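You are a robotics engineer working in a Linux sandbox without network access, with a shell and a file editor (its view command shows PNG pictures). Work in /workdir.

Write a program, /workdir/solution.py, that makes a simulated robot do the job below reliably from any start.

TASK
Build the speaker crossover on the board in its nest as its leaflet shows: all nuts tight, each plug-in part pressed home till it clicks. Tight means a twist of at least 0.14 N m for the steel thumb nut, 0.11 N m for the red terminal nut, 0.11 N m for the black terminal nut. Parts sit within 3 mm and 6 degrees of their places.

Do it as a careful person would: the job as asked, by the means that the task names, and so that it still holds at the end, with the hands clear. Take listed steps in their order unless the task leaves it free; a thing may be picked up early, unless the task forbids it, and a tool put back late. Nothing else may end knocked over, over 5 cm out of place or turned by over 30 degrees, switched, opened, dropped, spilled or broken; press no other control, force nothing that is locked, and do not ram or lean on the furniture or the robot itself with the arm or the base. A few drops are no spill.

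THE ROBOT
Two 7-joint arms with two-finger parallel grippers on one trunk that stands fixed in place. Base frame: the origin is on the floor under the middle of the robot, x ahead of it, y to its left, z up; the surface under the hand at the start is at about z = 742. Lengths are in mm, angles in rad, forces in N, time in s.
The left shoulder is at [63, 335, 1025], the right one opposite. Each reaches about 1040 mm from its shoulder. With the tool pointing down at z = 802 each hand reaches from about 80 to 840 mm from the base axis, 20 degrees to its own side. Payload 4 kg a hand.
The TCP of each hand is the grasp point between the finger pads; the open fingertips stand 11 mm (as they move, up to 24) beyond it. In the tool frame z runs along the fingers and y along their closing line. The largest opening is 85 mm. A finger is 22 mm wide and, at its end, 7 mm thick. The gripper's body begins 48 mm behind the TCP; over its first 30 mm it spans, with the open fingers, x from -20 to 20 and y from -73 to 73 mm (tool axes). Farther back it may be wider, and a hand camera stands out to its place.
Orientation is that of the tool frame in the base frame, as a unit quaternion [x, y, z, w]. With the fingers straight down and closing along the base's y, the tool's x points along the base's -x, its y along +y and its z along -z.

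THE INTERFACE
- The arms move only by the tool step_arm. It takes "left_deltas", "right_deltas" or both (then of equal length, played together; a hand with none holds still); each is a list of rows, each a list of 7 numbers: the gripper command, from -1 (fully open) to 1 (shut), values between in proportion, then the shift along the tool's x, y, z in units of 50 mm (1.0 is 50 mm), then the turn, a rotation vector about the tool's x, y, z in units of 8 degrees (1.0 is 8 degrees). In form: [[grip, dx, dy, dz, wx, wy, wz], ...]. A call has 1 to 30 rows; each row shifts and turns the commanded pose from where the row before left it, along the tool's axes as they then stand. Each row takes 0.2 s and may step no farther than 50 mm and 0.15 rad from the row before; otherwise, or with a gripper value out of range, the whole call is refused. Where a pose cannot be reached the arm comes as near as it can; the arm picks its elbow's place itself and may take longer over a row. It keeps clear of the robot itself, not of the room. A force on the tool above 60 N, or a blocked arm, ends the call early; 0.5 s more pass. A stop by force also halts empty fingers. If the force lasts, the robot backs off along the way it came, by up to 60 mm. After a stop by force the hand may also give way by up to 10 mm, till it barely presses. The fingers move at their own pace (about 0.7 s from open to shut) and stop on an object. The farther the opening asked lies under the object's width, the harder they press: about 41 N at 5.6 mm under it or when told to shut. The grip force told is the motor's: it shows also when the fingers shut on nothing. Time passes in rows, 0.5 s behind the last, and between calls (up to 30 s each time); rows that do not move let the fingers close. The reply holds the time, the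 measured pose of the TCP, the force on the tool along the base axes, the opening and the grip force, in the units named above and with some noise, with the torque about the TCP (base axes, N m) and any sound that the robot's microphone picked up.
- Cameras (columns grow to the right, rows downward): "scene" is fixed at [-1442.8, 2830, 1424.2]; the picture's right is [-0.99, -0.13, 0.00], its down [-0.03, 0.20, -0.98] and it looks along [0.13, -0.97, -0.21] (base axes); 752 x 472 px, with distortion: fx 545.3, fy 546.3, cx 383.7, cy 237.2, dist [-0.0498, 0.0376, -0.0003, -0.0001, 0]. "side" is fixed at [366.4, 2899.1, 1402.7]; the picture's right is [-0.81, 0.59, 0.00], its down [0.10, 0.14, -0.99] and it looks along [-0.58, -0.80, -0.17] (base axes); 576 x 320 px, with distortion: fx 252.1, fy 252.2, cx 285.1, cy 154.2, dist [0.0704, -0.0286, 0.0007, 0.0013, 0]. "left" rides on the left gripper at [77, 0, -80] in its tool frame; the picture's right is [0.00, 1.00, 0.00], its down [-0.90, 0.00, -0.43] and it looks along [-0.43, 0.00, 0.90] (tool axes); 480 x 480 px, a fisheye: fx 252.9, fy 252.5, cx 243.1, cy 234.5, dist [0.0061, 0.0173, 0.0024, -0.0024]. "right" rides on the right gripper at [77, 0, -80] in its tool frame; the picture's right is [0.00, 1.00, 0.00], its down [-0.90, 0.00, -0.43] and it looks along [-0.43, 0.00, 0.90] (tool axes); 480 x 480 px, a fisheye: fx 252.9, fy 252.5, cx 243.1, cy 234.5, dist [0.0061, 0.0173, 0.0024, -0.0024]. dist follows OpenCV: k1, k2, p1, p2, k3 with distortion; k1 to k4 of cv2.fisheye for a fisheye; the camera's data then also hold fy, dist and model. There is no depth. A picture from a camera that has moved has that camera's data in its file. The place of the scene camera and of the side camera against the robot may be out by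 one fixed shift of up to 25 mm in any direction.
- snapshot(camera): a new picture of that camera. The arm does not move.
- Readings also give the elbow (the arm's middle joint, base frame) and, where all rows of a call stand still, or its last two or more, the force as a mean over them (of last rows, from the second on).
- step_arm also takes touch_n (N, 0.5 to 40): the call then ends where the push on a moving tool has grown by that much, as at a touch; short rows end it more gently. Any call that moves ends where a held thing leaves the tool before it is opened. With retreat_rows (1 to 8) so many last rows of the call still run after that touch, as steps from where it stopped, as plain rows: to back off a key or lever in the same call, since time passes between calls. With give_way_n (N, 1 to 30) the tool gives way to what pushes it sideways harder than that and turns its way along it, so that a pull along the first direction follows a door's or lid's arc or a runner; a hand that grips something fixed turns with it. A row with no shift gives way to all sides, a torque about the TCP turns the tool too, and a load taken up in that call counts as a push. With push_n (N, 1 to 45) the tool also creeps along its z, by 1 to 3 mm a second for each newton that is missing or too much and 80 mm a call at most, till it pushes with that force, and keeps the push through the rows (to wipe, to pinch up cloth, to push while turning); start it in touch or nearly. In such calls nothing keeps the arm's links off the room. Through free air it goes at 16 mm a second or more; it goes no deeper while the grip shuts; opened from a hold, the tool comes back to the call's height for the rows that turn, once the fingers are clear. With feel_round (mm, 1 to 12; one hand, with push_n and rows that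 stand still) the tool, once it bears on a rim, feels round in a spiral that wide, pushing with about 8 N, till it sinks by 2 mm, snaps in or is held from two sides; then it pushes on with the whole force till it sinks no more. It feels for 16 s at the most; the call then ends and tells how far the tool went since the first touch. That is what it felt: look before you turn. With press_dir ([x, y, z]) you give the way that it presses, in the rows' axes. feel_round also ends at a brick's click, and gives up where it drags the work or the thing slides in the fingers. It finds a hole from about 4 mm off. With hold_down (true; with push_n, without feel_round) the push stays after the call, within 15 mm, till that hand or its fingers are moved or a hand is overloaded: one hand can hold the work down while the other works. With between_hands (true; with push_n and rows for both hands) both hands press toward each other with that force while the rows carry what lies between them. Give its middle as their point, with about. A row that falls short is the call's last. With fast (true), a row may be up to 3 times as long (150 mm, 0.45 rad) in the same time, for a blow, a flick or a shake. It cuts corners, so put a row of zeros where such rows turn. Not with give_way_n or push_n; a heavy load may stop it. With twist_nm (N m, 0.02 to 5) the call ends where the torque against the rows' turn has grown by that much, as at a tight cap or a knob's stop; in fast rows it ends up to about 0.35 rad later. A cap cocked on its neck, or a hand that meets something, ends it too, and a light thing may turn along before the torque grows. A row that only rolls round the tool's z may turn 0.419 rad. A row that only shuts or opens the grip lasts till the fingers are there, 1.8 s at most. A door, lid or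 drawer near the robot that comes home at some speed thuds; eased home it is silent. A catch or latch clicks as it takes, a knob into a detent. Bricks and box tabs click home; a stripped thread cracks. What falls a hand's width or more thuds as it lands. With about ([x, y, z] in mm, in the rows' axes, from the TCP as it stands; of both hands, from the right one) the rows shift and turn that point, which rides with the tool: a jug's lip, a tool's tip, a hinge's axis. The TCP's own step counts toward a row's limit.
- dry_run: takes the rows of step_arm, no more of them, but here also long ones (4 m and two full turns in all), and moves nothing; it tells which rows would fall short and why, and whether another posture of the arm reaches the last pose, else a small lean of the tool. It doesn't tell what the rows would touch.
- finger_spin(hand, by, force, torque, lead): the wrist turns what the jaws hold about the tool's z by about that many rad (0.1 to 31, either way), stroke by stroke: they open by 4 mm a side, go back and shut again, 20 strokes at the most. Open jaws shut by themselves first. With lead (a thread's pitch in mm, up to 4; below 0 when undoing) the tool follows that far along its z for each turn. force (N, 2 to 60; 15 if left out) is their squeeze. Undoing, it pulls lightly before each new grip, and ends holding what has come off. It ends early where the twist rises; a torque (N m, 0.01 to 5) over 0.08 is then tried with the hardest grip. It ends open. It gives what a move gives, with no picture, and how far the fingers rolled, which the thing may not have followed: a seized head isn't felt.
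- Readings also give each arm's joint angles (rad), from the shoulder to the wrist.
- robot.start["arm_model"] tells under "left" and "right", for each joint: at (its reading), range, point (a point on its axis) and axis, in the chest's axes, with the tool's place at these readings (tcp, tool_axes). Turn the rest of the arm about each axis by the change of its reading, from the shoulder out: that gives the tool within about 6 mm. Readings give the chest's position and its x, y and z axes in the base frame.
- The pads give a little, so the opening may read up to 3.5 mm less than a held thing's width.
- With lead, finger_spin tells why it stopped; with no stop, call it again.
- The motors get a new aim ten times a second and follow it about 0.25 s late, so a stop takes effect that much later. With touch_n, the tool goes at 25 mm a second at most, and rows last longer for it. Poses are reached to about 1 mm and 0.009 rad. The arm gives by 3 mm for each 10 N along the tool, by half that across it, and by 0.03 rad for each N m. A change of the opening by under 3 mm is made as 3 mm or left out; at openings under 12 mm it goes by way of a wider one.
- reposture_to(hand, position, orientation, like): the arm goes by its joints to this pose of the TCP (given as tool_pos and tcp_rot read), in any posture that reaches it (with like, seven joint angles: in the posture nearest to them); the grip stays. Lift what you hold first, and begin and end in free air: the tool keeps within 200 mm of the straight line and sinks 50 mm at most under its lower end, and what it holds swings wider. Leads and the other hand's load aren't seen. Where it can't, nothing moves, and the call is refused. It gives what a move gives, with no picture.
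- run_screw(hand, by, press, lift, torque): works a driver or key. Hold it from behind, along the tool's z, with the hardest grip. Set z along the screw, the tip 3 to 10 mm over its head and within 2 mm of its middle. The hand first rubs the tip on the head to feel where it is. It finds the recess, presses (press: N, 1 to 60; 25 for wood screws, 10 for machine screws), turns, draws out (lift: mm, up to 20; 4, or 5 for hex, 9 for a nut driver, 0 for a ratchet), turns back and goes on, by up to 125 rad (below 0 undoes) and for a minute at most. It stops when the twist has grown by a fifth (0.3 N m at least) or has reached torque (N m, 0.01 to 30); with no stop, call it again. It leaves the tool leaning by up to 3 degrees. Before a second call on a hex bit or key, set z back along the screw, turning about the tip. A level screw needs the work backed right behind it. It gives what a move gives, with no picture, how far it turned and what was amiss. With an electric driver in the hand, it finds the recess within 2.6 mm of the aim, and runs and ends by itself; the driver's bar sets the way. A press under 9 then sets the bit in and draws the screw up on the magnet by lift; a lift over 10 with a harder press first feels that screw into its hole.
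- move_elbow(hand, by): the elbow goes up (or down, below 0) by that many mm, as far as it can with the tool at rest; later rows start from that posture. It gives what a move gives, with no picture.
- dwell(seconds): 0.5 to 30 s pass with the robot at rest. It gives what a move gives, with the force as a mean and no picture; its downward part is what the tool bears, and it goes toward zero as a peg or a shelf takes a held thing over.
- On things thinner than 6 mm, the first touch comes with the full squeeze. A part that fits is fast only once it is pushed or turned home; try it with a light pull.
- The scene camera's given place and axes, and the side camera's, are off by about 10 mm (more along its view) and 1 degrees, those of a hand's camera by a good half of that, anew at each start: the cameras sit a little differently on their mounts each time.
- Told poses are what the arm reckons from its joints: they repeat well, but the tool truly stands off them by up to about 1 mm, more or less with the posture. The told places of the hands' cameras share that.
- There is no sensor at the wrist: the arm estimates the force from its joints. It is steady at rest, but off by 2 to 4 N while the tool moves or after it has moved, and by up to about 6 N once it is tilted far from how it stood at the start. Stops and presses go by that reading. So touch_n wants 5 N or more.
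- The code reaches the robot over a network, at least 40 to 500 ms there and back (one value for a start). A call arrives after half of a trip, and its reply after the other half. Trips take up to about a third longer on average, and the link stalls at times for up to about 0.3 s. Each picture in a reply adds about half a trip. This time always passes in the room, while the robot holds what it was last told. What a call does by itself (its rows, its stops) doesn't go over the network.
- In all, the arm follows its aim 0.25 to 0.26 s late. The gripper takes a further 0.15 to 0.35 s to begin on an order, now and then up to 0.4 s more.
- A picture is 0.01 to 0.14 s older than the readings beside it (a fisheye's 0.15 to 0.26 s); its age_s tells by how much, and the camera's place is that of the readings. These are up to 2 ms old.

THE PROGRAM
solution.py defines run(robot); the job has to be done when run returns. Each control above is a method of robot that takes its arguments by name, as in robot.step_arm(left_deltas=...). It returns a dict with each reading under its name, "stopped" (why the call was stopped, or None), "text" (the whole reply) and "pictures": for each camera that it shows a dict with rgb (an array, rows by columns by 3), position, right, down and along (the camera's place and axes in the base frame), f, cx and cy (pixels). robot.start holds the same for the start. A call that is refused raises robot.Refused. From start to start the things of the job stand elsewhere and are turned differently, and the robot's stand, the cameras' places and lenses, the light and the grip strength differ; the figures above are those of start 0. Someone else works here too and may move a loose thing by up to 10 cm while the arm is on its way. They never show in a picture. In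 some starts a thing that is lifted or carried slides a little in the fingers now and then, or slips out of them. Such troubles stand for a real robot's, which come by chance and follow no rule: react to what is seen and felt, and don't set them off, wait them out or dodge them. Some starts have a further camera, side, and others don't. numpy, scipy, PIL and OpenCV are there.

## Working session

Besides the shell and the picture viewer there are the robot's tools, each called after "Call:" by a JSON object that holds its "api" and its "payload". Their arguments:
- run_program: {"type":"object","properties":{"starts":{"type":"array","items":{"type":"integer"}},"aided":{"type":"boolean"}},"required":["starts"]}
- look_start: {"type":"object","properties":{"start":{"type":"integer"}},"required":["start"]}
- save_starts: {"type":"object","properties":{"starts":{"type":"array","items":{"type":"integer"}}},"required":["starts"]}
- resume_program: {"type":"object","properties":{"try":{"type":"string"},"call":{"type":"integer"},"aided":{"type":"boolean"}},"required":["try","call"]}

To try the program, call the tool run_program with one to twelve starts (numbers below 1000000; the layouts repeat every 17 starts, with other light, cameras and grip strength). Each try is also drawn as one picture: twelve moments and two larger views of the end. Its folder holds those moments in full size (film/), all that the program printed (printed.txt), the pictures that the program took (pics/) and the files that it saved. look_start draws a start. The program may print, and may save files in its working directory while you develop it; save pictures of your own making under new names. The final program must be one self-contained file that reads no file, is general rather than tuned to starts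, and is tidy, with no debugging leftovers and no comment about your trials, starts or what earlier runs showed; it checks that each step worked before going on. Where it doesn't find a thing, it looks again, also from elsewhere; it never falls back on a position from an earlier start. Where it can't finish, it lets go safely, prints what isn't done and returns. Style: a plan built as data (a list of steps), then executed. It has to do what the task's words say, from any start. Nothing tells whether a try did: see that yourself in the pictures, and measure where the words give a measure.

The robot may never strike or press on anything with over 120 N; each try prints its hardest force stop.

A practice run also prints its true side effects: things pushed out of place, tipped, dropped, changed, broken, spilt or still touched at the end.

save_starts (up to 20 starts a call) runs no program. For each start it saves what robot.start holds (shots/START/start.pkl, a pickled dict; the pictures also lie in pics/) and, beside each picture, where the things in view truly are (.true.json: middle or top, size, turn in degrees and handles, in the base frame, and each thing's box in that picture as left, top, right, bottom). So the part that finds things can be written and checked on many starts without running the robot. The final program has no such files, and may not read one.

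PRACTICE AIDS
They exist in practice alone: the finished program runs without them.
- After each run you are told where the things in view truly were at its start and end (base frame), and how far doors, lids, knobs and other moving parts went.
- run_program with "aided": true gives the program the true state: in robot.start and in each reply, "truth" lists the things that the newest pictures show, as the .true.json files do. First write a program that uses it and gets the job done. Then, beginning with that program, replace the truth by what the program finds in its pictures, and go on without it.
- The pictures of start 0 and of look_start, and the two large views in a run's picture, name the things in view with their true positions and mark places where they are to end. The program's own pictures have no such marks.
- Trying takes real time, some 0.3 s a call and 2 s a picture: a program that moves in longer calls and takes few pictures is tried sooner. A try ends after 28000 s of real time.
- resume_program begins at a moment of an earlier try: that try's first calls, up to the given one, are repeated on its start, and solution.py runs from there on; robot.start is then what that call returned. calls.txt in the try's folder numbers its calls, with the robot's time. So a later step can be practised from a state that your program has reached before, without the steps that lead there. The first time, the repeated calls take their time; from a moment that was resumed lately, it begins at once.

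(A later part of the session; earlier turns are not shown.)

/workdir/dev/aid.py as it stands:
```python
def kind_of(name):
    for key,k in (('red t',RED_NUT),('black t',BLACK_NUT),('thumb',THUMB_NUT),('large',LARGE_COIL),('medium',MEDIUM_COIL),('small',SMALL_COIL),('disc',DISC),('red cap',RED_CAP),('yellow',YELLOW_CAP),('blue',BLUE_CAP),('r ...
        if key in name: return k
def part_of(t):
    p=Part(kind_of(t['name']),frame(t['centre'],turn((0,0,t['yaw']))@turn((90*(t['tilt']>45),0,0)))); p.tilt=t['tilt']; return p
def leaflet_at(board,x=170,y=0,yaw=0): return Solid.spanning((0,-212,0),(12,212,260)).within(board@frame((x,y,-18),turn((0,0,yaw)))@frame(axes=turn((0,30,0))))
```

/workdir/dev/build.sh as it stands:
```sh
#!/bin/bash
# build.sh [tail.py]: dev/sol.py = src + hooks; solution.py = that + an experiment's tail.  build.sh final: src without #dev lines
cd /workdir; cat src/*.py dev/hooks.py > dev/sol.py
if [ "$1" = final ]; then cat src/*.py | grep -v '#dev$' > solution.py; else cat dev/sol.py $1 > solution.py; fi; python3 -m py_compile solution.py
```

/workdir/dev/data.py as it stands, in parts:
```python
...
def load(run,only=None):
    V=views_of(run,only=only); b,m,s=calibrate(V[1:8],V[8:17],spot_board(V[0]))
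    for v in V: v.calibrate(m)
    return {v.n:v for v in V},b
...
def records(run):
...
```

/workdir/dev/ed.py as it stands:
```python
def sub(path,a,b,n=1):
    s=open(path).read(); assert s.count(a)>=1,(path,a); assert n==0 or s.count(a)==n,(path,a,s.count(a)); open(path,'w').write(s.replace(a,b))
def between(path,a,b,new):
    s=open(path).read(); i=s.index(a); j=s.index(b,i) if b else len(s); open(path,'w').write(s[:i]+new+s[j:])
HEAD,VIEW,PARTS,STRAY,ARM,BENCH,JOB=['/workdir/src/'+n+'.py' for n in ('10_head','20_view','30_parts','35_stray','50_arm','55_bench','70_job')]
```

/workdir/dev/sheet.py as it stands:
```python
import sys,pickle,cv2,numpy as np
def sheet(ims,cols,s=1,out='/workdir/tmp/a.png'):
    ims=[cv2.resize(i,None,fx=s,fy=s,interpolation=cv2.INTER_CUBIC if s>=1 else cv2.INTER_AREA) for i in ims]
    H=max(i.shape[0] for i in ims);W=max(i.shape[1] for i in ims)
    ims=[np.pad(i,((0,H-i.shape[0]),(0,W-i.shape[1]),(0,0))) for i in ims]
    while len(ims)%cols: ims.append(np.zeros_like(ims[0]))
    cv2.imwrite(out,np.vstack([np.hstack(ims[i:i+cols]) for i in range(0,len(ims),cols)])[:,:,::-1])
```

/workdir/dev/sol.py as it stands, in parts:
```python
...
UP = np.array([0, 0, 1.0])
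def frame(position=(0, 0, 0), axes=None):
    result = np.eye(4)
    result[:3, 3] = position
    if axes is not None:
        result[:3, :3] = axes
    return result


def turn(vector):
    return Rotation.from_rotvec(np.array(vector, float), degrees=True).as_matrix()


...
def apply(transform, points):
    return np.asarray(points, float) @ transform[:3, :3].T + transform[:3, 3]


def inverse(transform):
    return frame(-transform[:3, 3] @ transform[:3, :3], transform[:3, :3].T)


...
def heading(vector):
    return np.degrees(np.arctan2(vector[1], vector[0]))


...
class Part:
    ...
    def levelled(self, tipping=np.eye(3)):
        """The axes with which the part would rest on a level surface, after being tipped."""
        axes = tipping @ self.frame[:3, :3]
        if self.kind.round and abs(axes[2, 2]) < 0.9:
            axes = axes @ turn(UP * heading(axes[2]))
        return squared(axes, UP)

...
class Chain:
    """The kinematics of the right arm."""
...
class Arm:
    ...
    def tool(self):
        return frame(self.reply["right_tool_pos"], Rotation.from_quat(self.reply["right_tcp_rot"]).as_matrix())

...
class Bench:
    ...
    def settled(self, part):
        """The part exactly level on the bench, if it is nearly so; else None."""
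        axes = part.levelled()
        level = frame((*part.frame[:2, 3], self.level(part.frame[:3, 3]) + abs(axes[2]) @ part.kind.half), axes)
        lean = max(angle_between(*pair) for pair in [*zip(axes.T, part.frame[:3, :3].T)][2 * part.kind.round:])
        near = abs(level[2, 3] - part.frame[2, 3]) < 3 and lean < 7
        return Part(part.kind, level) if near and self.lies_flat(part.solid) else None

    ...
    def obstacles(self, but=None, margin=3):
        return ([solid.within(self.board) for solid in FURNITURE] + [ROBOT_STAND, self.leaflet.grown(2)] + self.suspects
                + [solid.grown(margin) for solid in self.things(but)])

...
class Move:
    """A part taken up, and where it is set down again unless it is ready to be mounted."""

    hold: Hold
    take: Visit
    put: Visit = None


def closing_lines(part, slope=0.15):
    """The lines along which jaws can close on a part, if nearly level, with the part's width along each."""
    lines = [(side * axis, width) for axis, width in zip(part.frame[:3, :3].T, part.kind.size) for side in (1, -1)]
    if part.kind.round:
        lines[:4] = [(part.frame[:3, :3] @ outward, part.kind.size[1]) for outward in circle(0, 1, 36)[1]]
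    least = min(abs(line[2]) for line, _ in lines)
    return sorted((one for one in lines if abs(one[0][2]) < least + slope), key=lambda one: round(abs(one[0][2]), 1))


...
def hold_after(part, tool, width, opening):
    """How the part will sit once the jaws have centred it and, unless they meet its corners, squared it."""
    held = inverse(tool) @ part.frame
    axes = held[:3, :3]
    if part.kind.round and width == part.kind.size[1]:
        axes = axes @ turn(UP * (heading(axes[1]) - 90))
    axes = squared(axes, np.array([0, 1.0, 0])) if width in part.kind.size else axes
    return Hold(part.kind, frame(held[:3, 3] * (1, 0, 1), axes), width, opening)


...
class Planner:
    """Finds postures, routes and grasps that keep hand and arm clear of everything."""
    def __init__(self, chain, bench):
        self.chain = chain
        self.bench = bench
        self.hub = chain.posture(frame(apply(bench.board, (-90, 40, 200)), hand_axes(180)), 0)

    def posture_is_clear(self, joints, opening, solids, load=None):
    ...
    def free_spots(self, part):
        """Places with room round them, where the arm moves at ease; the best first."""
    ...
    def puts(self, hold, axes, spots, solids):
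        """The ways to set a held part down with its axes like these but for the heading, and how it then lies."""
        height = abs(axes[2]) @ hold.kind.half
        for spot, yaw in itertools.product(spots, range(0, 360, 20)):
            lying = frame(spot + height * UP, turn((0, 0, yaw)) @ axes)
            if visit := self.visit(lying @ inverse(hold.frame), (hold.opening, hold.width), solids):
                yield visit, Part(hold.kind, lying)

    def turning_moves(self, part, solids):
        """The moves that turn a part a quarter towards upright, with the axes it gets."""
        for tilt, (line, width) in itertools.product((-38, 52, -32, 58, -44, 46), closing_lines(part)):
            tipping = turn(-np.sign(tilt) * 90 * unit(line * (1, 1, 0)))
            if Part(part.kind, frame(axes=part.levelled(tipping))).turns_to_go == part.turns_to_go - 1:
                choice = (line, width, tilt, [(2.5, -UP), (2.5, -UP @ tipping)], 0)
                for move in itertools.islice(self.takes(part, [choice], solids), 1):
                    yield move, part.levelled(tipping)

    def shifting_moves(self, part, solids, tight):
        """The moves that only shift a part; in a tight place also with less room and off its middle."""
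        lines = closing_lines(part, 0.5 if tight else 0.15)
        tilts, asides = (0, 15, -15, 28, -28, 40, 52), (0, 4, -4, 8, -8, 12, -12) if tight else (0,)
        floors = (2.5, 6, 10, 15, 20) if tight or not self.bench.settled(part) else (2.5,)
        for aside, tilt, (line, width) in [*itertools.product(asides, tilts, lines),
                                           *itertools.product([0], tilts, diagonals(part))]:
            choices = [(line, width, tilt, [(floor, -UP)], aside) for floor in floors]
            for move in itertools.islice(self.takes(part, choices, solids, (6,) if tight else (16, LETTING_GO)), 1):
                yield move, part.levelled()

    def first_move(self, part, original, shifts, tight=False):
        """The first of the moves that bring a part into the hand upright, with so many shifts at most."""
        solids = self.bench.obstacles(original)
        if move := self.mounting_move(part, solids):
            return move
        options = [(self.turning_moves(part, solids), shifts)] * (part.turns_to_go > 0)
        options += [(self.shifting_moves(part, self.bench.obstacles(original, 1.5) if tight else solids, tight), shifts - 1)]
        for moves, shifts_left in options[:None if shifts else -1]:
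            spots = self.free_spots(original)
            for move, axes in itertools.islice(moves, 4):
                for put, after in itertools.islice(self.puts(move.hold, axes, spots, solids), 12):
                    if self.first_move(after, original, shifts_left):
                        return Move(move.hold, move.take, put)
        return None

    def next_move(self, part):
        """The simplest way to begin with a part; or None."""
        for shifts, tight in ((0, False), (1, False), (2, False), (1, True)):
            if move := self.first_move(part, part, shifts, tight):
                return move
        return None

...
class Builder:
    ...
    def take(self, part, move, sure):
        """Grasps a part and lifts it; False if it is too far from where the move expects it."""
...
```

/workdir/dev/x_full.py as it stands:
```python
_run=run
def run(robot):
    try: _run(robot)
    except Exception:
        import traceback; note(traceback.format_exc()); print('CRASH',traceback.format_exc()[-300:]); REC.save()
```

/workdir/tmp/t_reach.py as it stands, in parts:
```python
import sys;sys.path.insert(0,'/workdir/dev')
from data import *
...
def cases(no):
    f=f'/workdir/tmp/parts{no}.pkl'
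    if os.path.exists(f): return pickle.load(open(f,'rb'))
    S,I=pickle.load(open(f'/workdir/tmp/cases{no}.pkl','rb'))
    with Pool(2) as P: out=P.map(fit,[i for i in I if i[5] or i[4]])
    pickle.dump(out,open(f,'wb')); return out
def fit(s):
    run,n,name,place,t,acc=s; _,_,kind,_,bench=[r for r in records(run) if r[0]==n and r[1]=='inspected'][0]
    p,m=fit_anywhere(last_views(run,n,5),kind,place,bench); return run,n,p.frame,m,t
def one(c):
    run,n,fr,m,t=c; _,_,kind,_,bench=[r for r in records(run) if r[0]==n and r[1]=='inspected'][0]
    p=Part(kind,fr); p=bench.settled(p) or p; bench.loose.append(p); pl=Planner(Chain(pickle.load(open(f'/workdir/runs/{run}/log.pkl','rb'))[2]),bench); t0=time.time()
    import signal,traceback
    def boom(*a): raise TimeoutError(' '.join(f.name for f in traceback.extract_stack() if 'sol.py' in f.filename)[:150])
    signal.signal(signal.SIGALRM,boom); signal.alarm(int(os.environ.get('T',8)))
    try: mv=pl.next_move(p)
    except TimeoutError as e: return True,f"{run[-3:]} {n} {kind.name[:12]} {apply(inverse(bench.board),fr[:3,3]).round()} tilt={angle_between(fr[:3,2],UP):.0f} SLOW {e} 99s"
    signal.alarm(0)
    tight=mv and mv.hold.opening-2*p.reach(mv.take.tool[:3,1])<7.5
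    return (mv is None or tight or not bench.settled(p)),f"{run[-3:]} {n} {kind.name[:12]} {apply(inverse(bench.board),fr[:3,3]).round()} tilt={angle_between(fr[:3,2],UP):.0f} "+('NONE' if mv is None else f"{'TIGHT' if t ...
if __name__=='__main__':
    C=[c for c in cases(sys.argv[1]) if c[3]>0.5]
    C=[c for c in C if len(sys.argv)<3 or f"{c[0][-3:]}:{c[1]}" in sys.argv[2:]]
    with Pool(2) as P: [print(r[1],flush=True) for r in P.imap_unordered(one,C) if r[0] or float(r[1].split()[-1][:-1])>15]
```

```bash
cd /workdir; cat > tmp/dbg1.py <<'E'
import sys;sys.path.insert(0,'/workdir/dev'); sys.path.insert(0,'/workdir/tmp')
from data import *
from t_reach import cases
def get(key):
    c=[c for c in cases('013') if f"{c[0][-3:]}:{c[1]}"==key][0]
    run,n,fr,m,t=c; _,_,kind,_,bench=[r for r in records(run) if r[0]==n and r[1]=='inspected'][0]
    p=Part(kind,fr); p=bench.settled(p) or p; bench.loose.append(p); pl=Planner(Chain(pickle.load(open(f'/workdir/runs/{run}/log.pkl','rb'))[2]),bench)
    return p,bench,pl
if __name__=='__main__':
  for key in sys.argv[1:]:
    p,bench,pl=get(key); print(key,p,apply(inverse(bench.board),p.frame[:3,3]),p.turns_to_go,bench.settled(p) is not None)
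    solids=bench.obstacles(p); t=time.time()
    M=list(pl.turning_moves(p,solids)); print('turning',len(M),time.time()-t)
    for mv,axes in M[:3]:
        print(mv.hold.frame[:3,3],mv.hold.width,axes[:,2])
        t=time.time(); P=list(itertools.islice(pl.puts(mv.hold,axes,pl.free_spots(p),solids),12)); print(' puts',len(P),time.time()-t)
        for put,after in P[:3]:
            t=time.time(); M2=list(pl.turning_moves(after,solids)); print('   after',after,after.turns_to_go,len(M2),time.time()-t)
    t=time.time(); print('shifting',len(list(itertools.islice(pl.shifting_moves(p,solids,False),4))),time.time()-t, 'tight',len(list(itertools.islice(pl.shifting_moves(p,bench.obstacles(p,1.5),True),4))))
E
timeout 500 python3 tmp/dbg1.py 534:637 543:99
```

```text
534:637 <steel thumb nut [ 649.5 -246.   748.8] top=[ 0. -0. -1.] x=22 []> [ 29.34 240.7  -11.  ] 2 True
turning 13 1.0961155891418457
[-5.51  0.   24.42] 22 [-0.89 -0.45 -0.  ]
 puts 0 0.05075502395629883
[-5.51  0.   24.42] 22 [-0.96 -0.28 -0.  ]
 puts 0 0.05061745643615723
[-5.51  0.   24.42] 22 [-0.99 -0.11 -0.  ]
 puts 0 0.0502316951751709
shifting 4 0.10628485679626465 tight 4
543:99 <black terminal nut [ 394.  -632.6  750.4] top=[0.72 0.69 0.  ] x=-136 []> [-176.52 -197.87  -10.  ] 1 True
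turning 0 0.04187917709350586
shifting 0 0.11934638023376465 tight 4
```

```bash
cd /workdir; cat > tmp/e.py <<'E'
exec(open('/workdir/dev/ed.py').read())
sub(HEAD,"axes = axes @ turn(UP * heading(axes[2]))","axes = axes @ turn(UP * ((heading(axes[2]) + 45) % 90 - 45))")
sub(BENCH,'''    if part.kind.round and width == part.kind.size[1]:
        axes = axes @ turn(UP * (heading(axes[1]) - 90))
''','''    if part.kind.round:
        level = np.array([0, 1.0, 0]) if width == part.kind.size[1] else np.cross((0, 1, 0), tool[2, :3])
        axes = axes @ turn(UP * (heading(level @ axes) - 90))
''')
sub(BENCH,'''    put: Visit = None
''','''    put: Visit = None

    @property
    def taken(self):
        return Part(self.hold.kind, self.take.tool @ self.hold.frame)
''')
sub(BENCH,"yield move, part.levelled(tipping)","yield move, move.taken.levelled(tipping)")
sub(BENCH,"yield move, part.levelled()","yield move, move.taken.levelled()")
sub(BENCH,'''                    if self.first_move(after, original, shifts_left):
''','''                    self.patience -= 1
                    if self.patience < 0:
                        return None
                    if self.first_move(after, original, shifts_left):
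''')
sub(BENCH,'''(1, True)):
''','''(1, True)):
            self.patience = 200
''')
sub(BENCH,'''        self.bench = bench
        self.hub =''','''        self.bench = bench
        self.patience = 0
        self.hub =''')
E
python3 tmp/e.py; dev/build.sh dev/x_full.py; timeout 200 python3 tmp/dbg1.py 534:637 543:99; T=60 timeout 380 python3 tmp/t_reach.py 013
```

```text
534:637 <steel thumb nut [ 649.5 -246.   748.8] top=[ 0. -0. -1.] x=22 []> [ 29.34 240.7  -11.  ] 2 True
turning 13 1.1092801094055176
[-5.51  0.   24.42] 22 [-0.89 -0.45 -0.  ]
 puts 12 0.5687501430511475
   after <steel thumb nut [ 540.2 -246.6  752.8] top=[-0.89 -0.45 -0.  ] x=27 []> 1 6 0.5884649753570557
   after <steel thumb nut [ 540.2 -246.6  752.8] top=[-0.69 -0.73 -0.  ] x=47 []> 1 12 0.733006477355957
   after <steel thumb nut [ 540.2 -246.6  752.8] top=[-0.4  -0.92 -0.  ] x=67 []> 1 10 0.448641300201416
[-5.51  0.   24.42] 22 [-0.96 -0.28 -0.  ]
 puts 12 0.5199155807495117
   after <steel thumb nut [ 540.2 -246.6  752.8] top=[-0.96 -0.28 -0.  ] x=17 []> 1 4 0.513676643371582
   after <steel thumb nut [ 540.2 -246.6  752.8] top=[-0.8  -0.59 -0.  ] x=37 []> 1 12 0.7123508453369141
   after <steel thumb nut [ 540.2 -246.6  752.8] top=[-0.55 -0.83 -0.  ] x=57 []> 1 12 0.6555743217468262
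[-5.51  0.   24.42] 22 [-0.99 -0.11 -0.  ]
 puts 12 0.5482978820800781
   after <steel thumb nut [ 540.2 -246.6  752.8] top=[-0.99 -0.11 -0.  ] x=7 []> 1 4 0.43787717819213867
   after <steel thumb nut [ 540.2 -246.6  752.8] top=[-0.89 -0.45 -0.  ] x=27 []> 1 6 0.5767872333526611
   after <steel thumb nut [ 540.2 -246.6  752.8] top=[-0.69 -0.73 -0.  ] x=47 []> 1 12 0.7005527019500732
shifting 4 0.10526156425476074 tight 4
543:99 <black terminal nut [ 394.  -632.6  750.4] top=[0.72 0.69 0.  ] x=134 []> [-176.52 -197.87  -10.  ] 1 True
turning 0 0.04112601280212402
shifting 0 0.11758708953857422 tight 4
534 996 steel thumb  [-36. 110.  10.] tilt=158  w=22/40 at=[-0.  0. -2.] tooltilt=32 put=38 0s
534 1211 steel thumb  [-36. 110.  10.] tilt=158  w=22/40 at=[-0. -0. -2.] tooltilt=32 put=38 0s
534 1641 steel thumb  [-36. 110.  10.] tilt=158  w=22/38 at=[ 0.  0. -1.] tooltilt=0 put=22 1s
534 3175 red capacito [-131. -121.   -8.] tilt=88  w=40/57 at=[0. 0. 8.] tooltilt=0 put=2 0s
537 362 small coil [ -26. -149.   -1.] tilt=32  w=34/50 at=[0. 0. 3.] tooltilt=0 put=32 0s
537 1022 blue capacit [-24.  16.  16.] tilt=0  w=25/41 at=[ 0.  0. -8.] tooltilt=0 put=0 0s
537 1067 blue capacit [-18.  21.  14.] tilt=16  w=14/31 at=[ 0.  0. -8.] tooltilt=0 put=15 0s
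537 1900 green LOW pl [-137. -182.  -12.] tilt=90  w=24/40 at=[ 0.  0. -6.] tooltilt=0 put=0 0s
538 359 small coil [-22.  73.  14.] tilt=1  w=34/50 at=[ 0.  0. -7.] tooltilt=0 put=0 0s
538 314 small coil [-47.  32.  12.] tilt=12  w=34/52 at=[ 0.  0. -6.] tooltilt=0 put=9 0s
538 428 small coil [ 10. -55.   9.] tilt=1  w=34/43 at=[ 0.  0. -3.] tooltilt=0 put=1 0s
538 1231 yellow capac [-156. -224.   -5.] tilt=57  w=32/48 at=[ 0.  0. -7.] tooltilt=38 put=19 0s
538 1133 blue capacit [-42.  99.  13.] tilt=23 TIGHT w=25/32 at=[-8.  0.  8.] tooltilt=15 put=8 1s
539 101 black termin [-26. -42.  14.] tilt=1  w=20/36 at=[ 0.  0. -7.] tooltilt=0 put=0 0s
539 284 large coil [ 26. 125.  13.] tilt=0  w=56/72 at=[ 0.  0. -8.] tooltilt=0 put=0 0s
539 328 large coil [ -4. 176.   2.] tilt=16  w=56/73 at=[ 0.  0. -0.] tooltilt=0 put=16 0s
539 422 medium coil [-120.  269.   -7.] tilt=3  w=44/61 at=[ 0.  0. -8.] tooltilt=0 put=2 0s
539 492 medium coil [ 25. 146.   3.] tilt=30  w=44/60 at=[-3.  0.  2.] tooltilt=15 put=15 0s
541 996 red capacito [-41.  51.  18.] tilt=14  w=40/56 at=[ 0.  0. -8.] tooltilt=0 put=14 0s
541 1218 orange HIGH  [ -64. -102.   13.] tilt=19  w=14/30 at=[ 0.  0. -7.] tooltilt=0 put=19 0s
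542 101 black termin [-11.  58.  11.] tilt=67  w=20/36 at=[ 0.  0. -3.] tooltilt=0 put=23 0s
543 99 black termin [-177. -198.  -10.] tilt=89 TIGHT w=20/26 at=[-4.  0. -8.] tooltilt=0 put=0 1s
543 2086 blue capacit [-122. -167.   -7.] tilt=14  w=25/42 at=[-5.  0.  9.] tooltilt=15 put=29 0s
545 1194 blue capacit [-16.  33.  13.] tilt=11  w=14/30 at=[ 0.  0. -7.] tooltilt=0 put=11 0s
545 1280 blue capacit [-39.  83.  14.] tilt=13 TIGHT w=14/22 at=[-4.  0. -8.] tooltilt=0 put=12 1s
545 2203 white resist [-127. -164.  -12.] tilt=87  w=18/35 at=[ 0.  0. -5.] tooltilt=0 put=3 0s
545 2421 white resist [-107. -173.  -12.] tilt=90  w=18/27 at=[ 6. -0. -1.] tooltilt=38 put=52 0s
```

```bash
cd /workdir; cat src/20_view.py; cat tmp/v6.py; grep -n -B6 -A2 "did not get there\|does not go on" runs/013_*/trace.txt | cut -c1-230 | head -90
```

```text
# ------------------------------------------------------------------ pictures


class View:
    """One picture of the hand's fisheye camera."""

    def __init__(self, picture, opening, mount_error):
        self.told = frame(picture["position"], nearest_axes([picture[name] for name in ("right", "down", "along")]))
        self.tool = self.told @ inverse(CAMERA_MOUNT)
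        self.rgb = np.asarray(picture["rgb"], np.float32)
        self.focal = np.array([picture["f"], picture["fy"]])
        self.centre = np.array([picture["cx"], picture["cy"]])
        self.lens = np.r_[picture["dist"][::-1], 1]
        self.opening = opening
        self.calibrate(mount_error)

    def calibrate(self, mount_error):
        self.camera = self.told @ mount_error
        self.eye = self.camera[:3, 3]

    def pixels(self, seen):
        """The pixels of points given in the camera's frame."""
        aside = np.hypot(seen[..., 0], seen[..., 1]) + 1e-9
        angle = np.arctan2(aside, seen[..., 2])
        scale = angle * np.polyval(self.lens, angle * angle) / aside
        return seen[..., :2] * scale[..., None] * self.focal + self.centre

    def project(self, points):
        return self.pixels(apply(inverse(self.camera), points))

    def shows(self, points, solids=(), margin=1.0):
        """Which points lie in the picture and are not behind the fingers or other solids."""
        pixels = self.project(points)
        size = np.array(self.rgb.shape[1::-1])
        clear = ((pixels > 5) & (pixels < size - 6)).all(-1)
        clear &= np.linalg.norm(pixels - self.centre, axis=-1) < 0.555 * size[0]
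        for solid in [*(finger.within(self.tool).grown(margin) for finger in fingers(self.opening)), *solids]:
            clear &= ~solid.hides(self.eye, points)
        return clear

    def sample(self, pixels, image=None):
        grid = pixels.reshape(-1, pixels.shape[-2], 2).astype(np.float32)
        values = cv2.remap(self.rgb if image is None else image, grid[..., 0], grid[..., 1], cv2.INTER_LINEAR)
        return values.reshape(*pixels.shape[:-1], -1)

    def colours(self, points):
        return self.sample(self.project(points))


def plane_grid(low, high, step, z):
    """Points on a level plane; rows run along x and columns along y."""
    xs, ys = np.arange(low[0], high[0], step), np.arange(low[1], high[1], step)
    return np.stack(np.meshgrid(xs, ys, [float(z)], indexing="ij"), -1)[:, :, 0]


# ------------------------------------------------------------------ fitting outlines to pictures

ANY_EDGE, DARK_TO_BRIGHT, WHITE_LINE, DARK_LINE = range(4)
EDGE_NOISE = 0.5


@dataclass
class Outline:
    """Points on a model's visible edges, each with the edge's direction and look."""

    points: np.ndarray
    along: np.ndarray
    style: np.ndarray

    @staticmethod
    def join(pieces):
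        return Outline(np.vstack([points for points, _, _ in pieces]),
                       np.vstack([np.broadcast_to(along, points.shape) for points, along, _ in pieces]),
                       np.concatenate([np.full(len(points), style) for points, _, style in pieces]))

    def only(self, chosen):
        return Outline(self.points[chosen], self.along[chosen], self.style[chosen])


def circle(middle, radius, count):
    """Points on a level circle, their outward directions and their tangents."""
    angles = (np.arange(count) + 0.5) * 2 * np.pi / count
    outward = np.stack([np.cos(angles), np.sin(angles), 0 * angles], 1)
    return np.array(middle, float) + radius * outward, outward, np.cross(UP, outward)


def match_edges(view, outline, seen, reach):
    """Looks across each model edge for the real one, up to `reach` steps off.

    A step is a pixel, or more where the edge is so near that its bevel shows.
    """
    pixels = view.pixels(apply(seen, outline.points))
    step = np.maximum(1, 160 / np.linalg.norm(apply(seen, outline.points), axis=1, keepdims=True))
    along = unit(view.pixels(apply(seen, outline.points + 0.1 * outline.along)) - pixels)
    across = along[:, ::-1] * (-1, 1)
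    offsets = np.arange(-reach - 6, reach + 6.1, 0.25)
    line = pixels[:, None] + offsets[:, None] * (step * across)[:, None]
    profile = np.mean([view.sample(line + shift * along[:, None]) for shift in (-1, 0, 1)], 0)
    profile = 16 * np.sqrt(profile + 4)

    def slope(values, width, order):
        return ndimage.gaussian_filter1d(values, 4 * width, axis=1, order=order) * (4 * width) ** order

    responses = [np.linalg.norm(slope(profile, 0.6, 1), axis=2), slope(profile.max(2), 0.7, 1),
                 -slope(profile[..., 2], 1, 2), 2 * slope(profile[..., 1], 1.8, 2)]
    response = np.choose(outline.style[:, None], responses)
    peak = np.zeros_like(response, bool)
    peak[:, 1:-1] = (response[:, 1:-1] >= response[:, :-2]) & (response[:, 1:-1] > response[:, 2:])
    merit = response * peak * (abs(offsets) <= reach) * (1 - 0.5 * (offsets / reach) ** 2)
    rows, best = np.arange(len(pixels)), np.clip(merit.argmax(1), 1, len(offsets) - 2)
    before, at, after = (response[rows, best + shift] for shift in (-1, 0, 1))
    found = merit[rows, best] > 2.5
    offset = offsets[best] + 0.125 * (before - after) / np.minimum(before - 2 * at + after, -1e-6)
    return outline.points[found], (pixels + offset[:, None] * step * across)[found], (across / step)[found]


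def fit_outlines(views, outlines, seen, spread, reaches):
    """Finds the parameters for which `seen(view, parameters)` lays each outline on its picture.

    `spread` tells how far each parameter is expected to lie from zero. Returns the
    parameters and the share of the outlines' points that came to lie on an edge.
    """
    spread = np.asarray(spread, float)
    free = spread > 0
    parameters = np.zeros(len(spread))
    pairs = [(view, outline) for view, outline in zip(views, outlines) if len(outline.points) >= 4]
    if not pairs:
        return parameters, 0.0

    def gaps(values):
        parameters[free] = values
        return np.concatenate([((view.pixels(apply(seen(view, parameters), points)) - pixels) * across).sum(1)
                               for (view, _), (points, pixels, across) in zip(pairs, matches)])

    def misfit(values, slack):
        """Wide gaps count for little, as they are likely to be other things' edges."""
        scaled = gaps(values) / slack
        return np.r_[slack * np.sign(scaled) * np.sqrt(np.log1p(scaled ** 2)), EDGE_NOISE * values / spread[free]]

    for reach in reaches:
        matches = [match_edges(view, outline, seen(view, parameters), reach) for view, outline in pairs]
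        remaining = gaps(least_squares(misfit, parameters[free], args=(0.2 * reach,), max_nfev=12).x)
    return parameters, (abs(remaining) < 0.8).sum() / sum(len(outline.points) for _, outline in pairs)


# ------------------------------------------------------------------ seeing the board


def board_outline(view, board, solids=(), filled=(), margin=1.0):
    """The white rings, the copper tracks and the black socket frames."""
    eye = apply(inverse(board), view.eye)
    pieces = []
    for x, y, radius in RINGS:
        points, _, along = circle((x, y, 0), radius, 36)
        pieces.append((points, along, WHITE_LINE))
    for x, first, last in TRACKS:
        pieces.append((np.linspace((x, first, 0), (x, last, 0), 30), (0, 1, 0), DARK_LINE))
    for socket, outward in itertools.product(SOCKETS, np.array([(1, 0, 0), (0, 1, 0), (-1, 0, 0), (0, -1, 0)])):
        along = np.cross(UP, outward)
        half = socket.kind.half[[1, 0, 2]]
        side = (socket.x, socket.y, 0) + outward * half + np.linspace(-0.65, 0.65, 5)[:, None] * along * half
        beyond = (eye - side[2]) @ outward
        pieces.append((side + outward * SOCKET_WALL + UP * SOCKET_HEIGHT * (beyond < SOCKET_WALL), along, DARK_TO_BRIGHT))
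        if socket not in filled:
            pieces.append((side + outward * SOCKET_PLAY + UP * SOCKET_CHAMFER * (beyond > 0), -along, DARK_TO_BRIGHT))
    outline = Outline.join(pieces)
    return outline.only(view.shows(apply(board, outline.points), solids, margin))


def board_pattern(step):
    """A rough picture of the empty board from above."""
    grid = plane_grid(-np.array(BOARD_HALF), BOARD_HALF, step, 0)
    pattern = np.full(grid.shape, BOARD_COLOUR, np.float32)
    for socket in SOCKETS:
        outside = (abs(grid[..., :2] - (socket.x, socket.y)) - socket.kind.half[[1, 0]]).max(-1)
        pattern[outside < SOCKET_WALL] = 30
        pattern[outside < 0] = socket.kind.colour
    return pattern


def fine_detail(image):
    return cv2.GaussianBlur(image, (0, 0), 1) - cv2.GaussianBlur(image, (0, 0), 7)


def spot_board(view, yaws=range(-21, 22, 3)):
    """The board's rough frame, or None if the picture doesn't show it.

    The view is left with its camera shifted along its axis so that the board has the right size.
    """
    step = 2.0
    pattern = fine_detail(board_pattern(step))
    grid = plane_grid((-400, -450), (400, 450), step, 0)
    matches = []
    for yaw, shift in itertools.product(yaws, range(-32, 33, 8)):
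        view.calibrate(frame(shift * UP))
        plane = frame((*view.tool[:2, 3], BOARD_TOP), turn((0, 0, yaw)))
        scores = cv2.matchTemplate(fine_detail(view.colours(apply(plane, grid))), pattern, cv2.TM_CCOEFF_NORMED)
        _, score, _, (column, row) = cv2.minMaxLoc(scores)
        matches.append((score, shift, plane @ frame(grid[row, column] + (*BOARD_HALF, 0))))
    score, shift, board = max(matches, key=lambda match: match[0])
    view.calibrate(frame(shift * UP))
    view.score = score  #dev
    return board if score > 0.4 else None


def calibrate(close, wide, board):
    """Fits the board's frame and the error of the camera's mount to pictures from all sides.

    Returns both, and the share of the board's edges that the pictures bear out.
    """
    mount_error, support = np.eye(4), 0.0
    spread = np.array([6, 6, 14, 0.7, 0.7, 0.7, 12, 12, 3, 0, 0, 3])
    spotted = [(view, rough) for view in close if (rough := spot_board(view, [heading(board[:, 0])])) is not None]
    if len(spotted) < 4:
        return board, mount_error, support

    def seen(view, change):
        return inverse(view.told @ mount_error @ nudge(change[:6])) @ moved(board, change[6:])

    def misfit(scaled):
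        marks = [(-40, -50, 0), (-40, 50, 0)]
        gaps = [view.pixels(apply(seen(view, scaled * spread), marks)) - view.project(apply(rough, marks))
                for view, rough in spotted]
        return np.r_[np.ravel(gaps), scaled]

    change = least_squares(misfit, np.zeros(12), loss="soft_l1", f_scale=2).x * spread
    for views, reaches in ((close, (6, 4, 3)), (close + wide, (3, 2, 2)), ((), ())):
        mount_error, board = mount_error @ nudge(change[:6]), moved(board, change[6:])
        for view in close + wide:
            view.calibrate(mount_error)
        if reaches:
            outlines = [board_outline(view, board, margin=3) for view in views]
            change, support = fit_outlines(views, outlines, seen, spread, reaches)
    return board, mount_error, support


import sys;sys.path.insert(0,'/workdir/dev')
from data import *
import os
R=sorted(os.path.basename(p) for g in sys.argv[1:] for p in glob.glob('/workdir/runs/'+g))
for run in R:
    V=views_of(run,only=[]); t=time.time(); b0=spot_board(V[0]); b,m,s=calibrate(V[1:8],V[8:17],b0)
    print(run[4:],b0[:2,3].round(),b[:3,3].round(1),six_between(np.eye(4),m).round(1),round(s,2),round(V[0].score,2),round(min(v.score for v in V[1:8]),2),round(time.time()-t),flush=True)
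runs/013_start535/trace.txt-2718-#2381 t5705.7 step_arm {'n': 3} too=[588.3, -730.3, 800.4] con=[0.4, -1.8, 2.2] wid=25.0 gri=38.2  
runs/013_start535/trace.txt-2719-#2382 t5707.1 reposture_to {} too=[555.2, -705.7, 800.7] con=[-1.7, -2.9, 3.4] wid=25.0 gri=37.9  
runs/013_start535/trace.txt-2720-#2383 t5708.4 reposture_to {} too=[522.5, -680.5, 799.9] con=[0.9, -2.8, 2.0] wid=25.0 gri=38.0  
runs/013_start535/trace.txt-2721-#2384 t5709.6 reposture_to {} too=[490.1, -655.4, 800.3] con=[-0.2, -1.7, 2.1] wid=25.0 gri=37.9  
runs/013_start535/trace.txt-2722-#2385 t5710.4 step_arm {'n': 1} too=[490.4, -656.5, 790.0] con=[-2.1, -2.2, 9.2] wid=25.0 gri=38.1  
runs/013_start535/trace.txt-2723-#2386 t5711.2 step_arm {'n': 1} too=[490.5, -656.5, 790.0] con=[-2.9, -1.6, 16.0] wid=25.0 gri=37.5  
runs/013_start535/trace.txt:2724:   TROUBLE the arm did not get there ()
runs/013_start535/trace.txt-2725-#2387 t5712.8 step_arm {'n': 5} too=[490.0, -655.3, 856.2] con=[-0.7, -1.5, 2.0] wid=25.0 gri=37.1  
runs/013_start535/trace.txt-2726-#2388 t5713.6 step_arm {'n': 1} too=[491.0, -657.2, 863.5] con=[-0.5, -2.5, 0.6] wid=25.0 gri=38.5  
--
runs/013_start538/trace.txt-1284-#1039 t2758.2 reposture_to {} too=[370.7, -716.2, 799.7] con=[-1.9, 1.7, -2.6] wid=24.8 gri=41.4  
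runs/013_start538/trace.txt-1285-#1040 t2759.9 reposture_to {} too=[372.0, -717.5, 800.5] con=[-1.7, 2.1, -0.6] wid=24.8 gri=41.4  
runs/013_start538/trace.txt-1286-#1041 t2761.5 reposture_to {} too=[371.9, -716.0, 798.8] con=[-0.1, 0.8, 0.4] wid=24.8 gri=41.8  
runs/013_start538/trace.txt-1287-#1042 t2763.0 reposture_to {} too=[370.8, -714.8, 797.6] con=[-0.8, 2.7, -0.8] wid=24.8 gri=41.6  
runs/013_start538/trace.txt-1288-#1043 t2763.9 step_arm {'n': 1} too=[371.1, -715.8, 787.9] con=[-0.4, 2.9, 7.2] wid=24.8 gri=42.0  
runs/013_start538/trace.txt-1289-#1044 t2764.8 step_arm {'n': 1} too=[371.7, -715.7, 788.0] con=[-1.1, 3.7, 14.6] wid=24.8 gri=41.8  
runs/013_start538/trace.txt:1290:   TROUBLE the arm did not get there ()
runs/013_start538/trace.txt-1291-#1045 t2766.5 step_arm {'n': 5} too=[371.2, -714.3, 847.1] con=[-0.7, 2.2, -1.3] wid=24.8 gri=41.7  
runs/013_start538/trace.txt-1292-#1046 t2767.4 step_arm {'n': 1} too=[371.2, -715.7, 853.6] con=[0.1, 1.6, -1.2] wid=24.8 gri=41.3  
--
runs/013_start539/trace.txt-1787-#1451 t3739.2 reposture_to {} too=[364.8, -690.5, 797.4] con=[3.3, 2.6, -2.7] wid=18.0 gri=43.2  
runs/013_start539/trace.txt-1788-   DROP white resistor [ 385.51 -683.46  785.83]
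runs/013_start539/trace.txt-1789-#1452 t3740.8 step_arm {'n': 1} too=[364.7, -690.6, 798.0] con=[1.2, 3.2, -0.8] wid=26.8 gri=0.6  
runs/013_start539/trace.txt-1790-#1453 t3742.7 step_arm {'n': 1} too=[364.4, -691.8, 799.0] con=[0.9, 1.8, 1.3] wid=0.0 gri=33.0  
runs/013_start539/trace.txt-1791-   TROUBLE the white resistor slipped out
runs/013_start539/trace.txt-1792-#1454 t3743.9 step_arm {'n': 4} too=[364.6, -691.1, 830.7] con=[1.5, 1.8, -1.8] wid=0.0 gri=34.7 stopped in row 3 (right hand): the held thing left the tool; the commanded pose is now the measured 
runs/013_start539/trace.txt:1793:   TROUBLE the arm did not get there (stopped in row 3 (right hand): the held thing left the tool; the commanded pose is now the measured one)
runs/013_start539/trace.txt-1794-#1455 t3745.3 step_arm {'n': 2} too=[364.6, -691.0, 855.2] con=[0.5, 2.1, -2.5] wid=0.0 gri=34.4  
runs/013_start539/trace.txt-1795-#1456 t3747.3 step_arm {'n': 1} too=[364.4, -691.1, 855.6] con=[0.5, 1.8, -1.5] wid=85.2 gri=0.1  
--
runs/013_start541/trace.txt-1323-#1057 t2772.7 step_arm {'n': 8, 'touch_n': 6} too=[554.0, -342.6, 797.7] con=[0.8, -0.2, -0.9] wid=22.1 gri=46.9 stopped in row 5 (right hand): the force on the tool changed by as much as was asked
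runs/013_start541/trace.txt-1324-#1058 t2774.4 step_arm {'n': 8, 'touch_n': 6} too=[553.9, -342.4, 797.7] con=[-0.7, -0.3, -0.7] wid=22.1 gri=47.5 stopped in row 5 (right hand): the force on the tool changed by as much as was aske
runs/013_start541/trace.txt-1325-   MISSED [ 0.15  0.07 -4.07  0.    0.17  0.01]
runs/013_start541/trace.txt-1326-#1059 t2781.4 step_arm {'n': 6, 'push_n': 10, 'feel_round': 2.5} too=[552.5, -343.8, 798.1] con=[2.8, 0.7, -0.3] wid=22.1 gri=47.1 stopped in row 6 (right hand): it sank and bears again, or is held
runs/013_start541/trace.txt-1327-#1060 t2783.3 step_arm {'n': 6, 'push_n': 2} too=[552.8, -344.0, 798.0] con=[2.4, 0.5, 1.6] wid=22.1 gri=46.7  
runs/013_start541/trace.txt-1328-   set on [ 1.74  1.17 -4.39  1.14 -0.8   0.17]
runs/013_start541/trace.txt:1329:   TROUBLE the red capacitor does not go on
runs/013_start541/trace.txt-1330-#1061 t2785.0 step_arm {'n': 5} too=[552.9, -344.0, 863.3] con=[1.2, 1.8, -2.1] wid=22.1 gri=46.8  
runs/013_start541/trace.txt-1331-#1062 t2786.4 reposture_to {} too=[538.4, -287.5, 844.9] con=[0.4, 1.3, -1.3] wid=22.1 gri=47.0  
--
runs/013_start545/trace.txt-2097-#1719 t4057.2 reposture_to {} too=[433.3, -335.4, 829.2] con=[-1.4, 0.4, 1.0] wid=23.9 gri=38.5  
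runs/013_start545/trace.txt-2098-#1720 t4059.0 reposture_to {} too=[448.8, -303.0, 828.5] con=[-0.8, -1.0, 0.5] wid=23.9 gri=38.9  
runs/013_start545/trace.txt-2099-#1721 t4060.8 reposture_to {} too=[463.4, -266.9, 828.3] con=[-2.3, -0.6, 0.9] wid=23.9 gri=39.3  
runs/013_start545/trace.txt-2100-#1722 t4062.8 reposture_to {} too=[479.0, -228.6, 829.7] con=[-1.9, -1.8, 2.7] wid=23.9 gri=39.1  
runs/013_start545/trace.txt-2101-#1723 t4065.6 reposture_to {} too=[497.1, -188.6, 811.4] con=[-1.1, -1.3, 0.6] wid=23.9 gri=38.4  
runs/013_start545/trace.txt-2102-#1724 t4066.6 step_arm {'n': 2} too=[497.9, -188.3, 791.4] con=[-5.4, -3.0, 8.3] wid=23.9 gri=38.8  
runs/013_start545/trace.txt:2103:   TROUBLE the arm did not get there ()
runs/013_start545/trace.txt-2104-#1725 t4068.3 step_arm {'n': 5} too=[497.9, -187.5, 853.2] con=[-3.5, -0.1, 0.5] wid=23.9 gri=39.2  
runs/013_start545/trace.txt-2105-#1726 t4069.1 step_arm {'n': 1} too=[498.3, -188.8, 857.7] con=[-2.6, -1.2, 2.0] wid=23.9 gri=38.9  
runs/013_start545/trace.txt-2106-#1727 t4070.3 reposture_to {} too=[497.9, -188.4, 828.9] con=[-1.3, -1.1, -0.3] wid=23.9 gri=39.0  
runs/013_start545/trace.txt-2107-#1728 t4071.4 reposture_to {} too=[497.6, -188.4, 801.7] con=[-2.6, -1.4, 0.2] wid=23.9 gri=38.8  
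runs/013_start545/trace.txt-2108-#1729 t4072.3 step_arm {'n': 1} too=[497.3, -187.3, 791.2] con=[-1.9, -2.1, 8.2] wid=23.9 gri=38.7  
runs/013_start545/trace.txt-2109-#1730 t4073.1 step_arm {'n': 1} too=[497.5, -187.4, 791.2] con=[-4.4, -1.5, 15.2] wid=23.9 gri=38.9  
runs/013_start545/trace.txt:2110:   TROUBLE the arm did not get there ()
runs/013_start545/trace.txt-2111-#1731 t4074.8 step_arm {'n': 5} too=[498.2, -188.9, 849.7] con=[-3.3, -2.3, -0.1] wid=23.9 gri=38.8  
runs/013_start545/trace.txt-2112-#1732 t4075.7 step_arm {'n': 1} too=[497.8, -187.2, 856.8] con=[-4.2, -2.2, 0.7] wid=23.9 gri=39.1  
```

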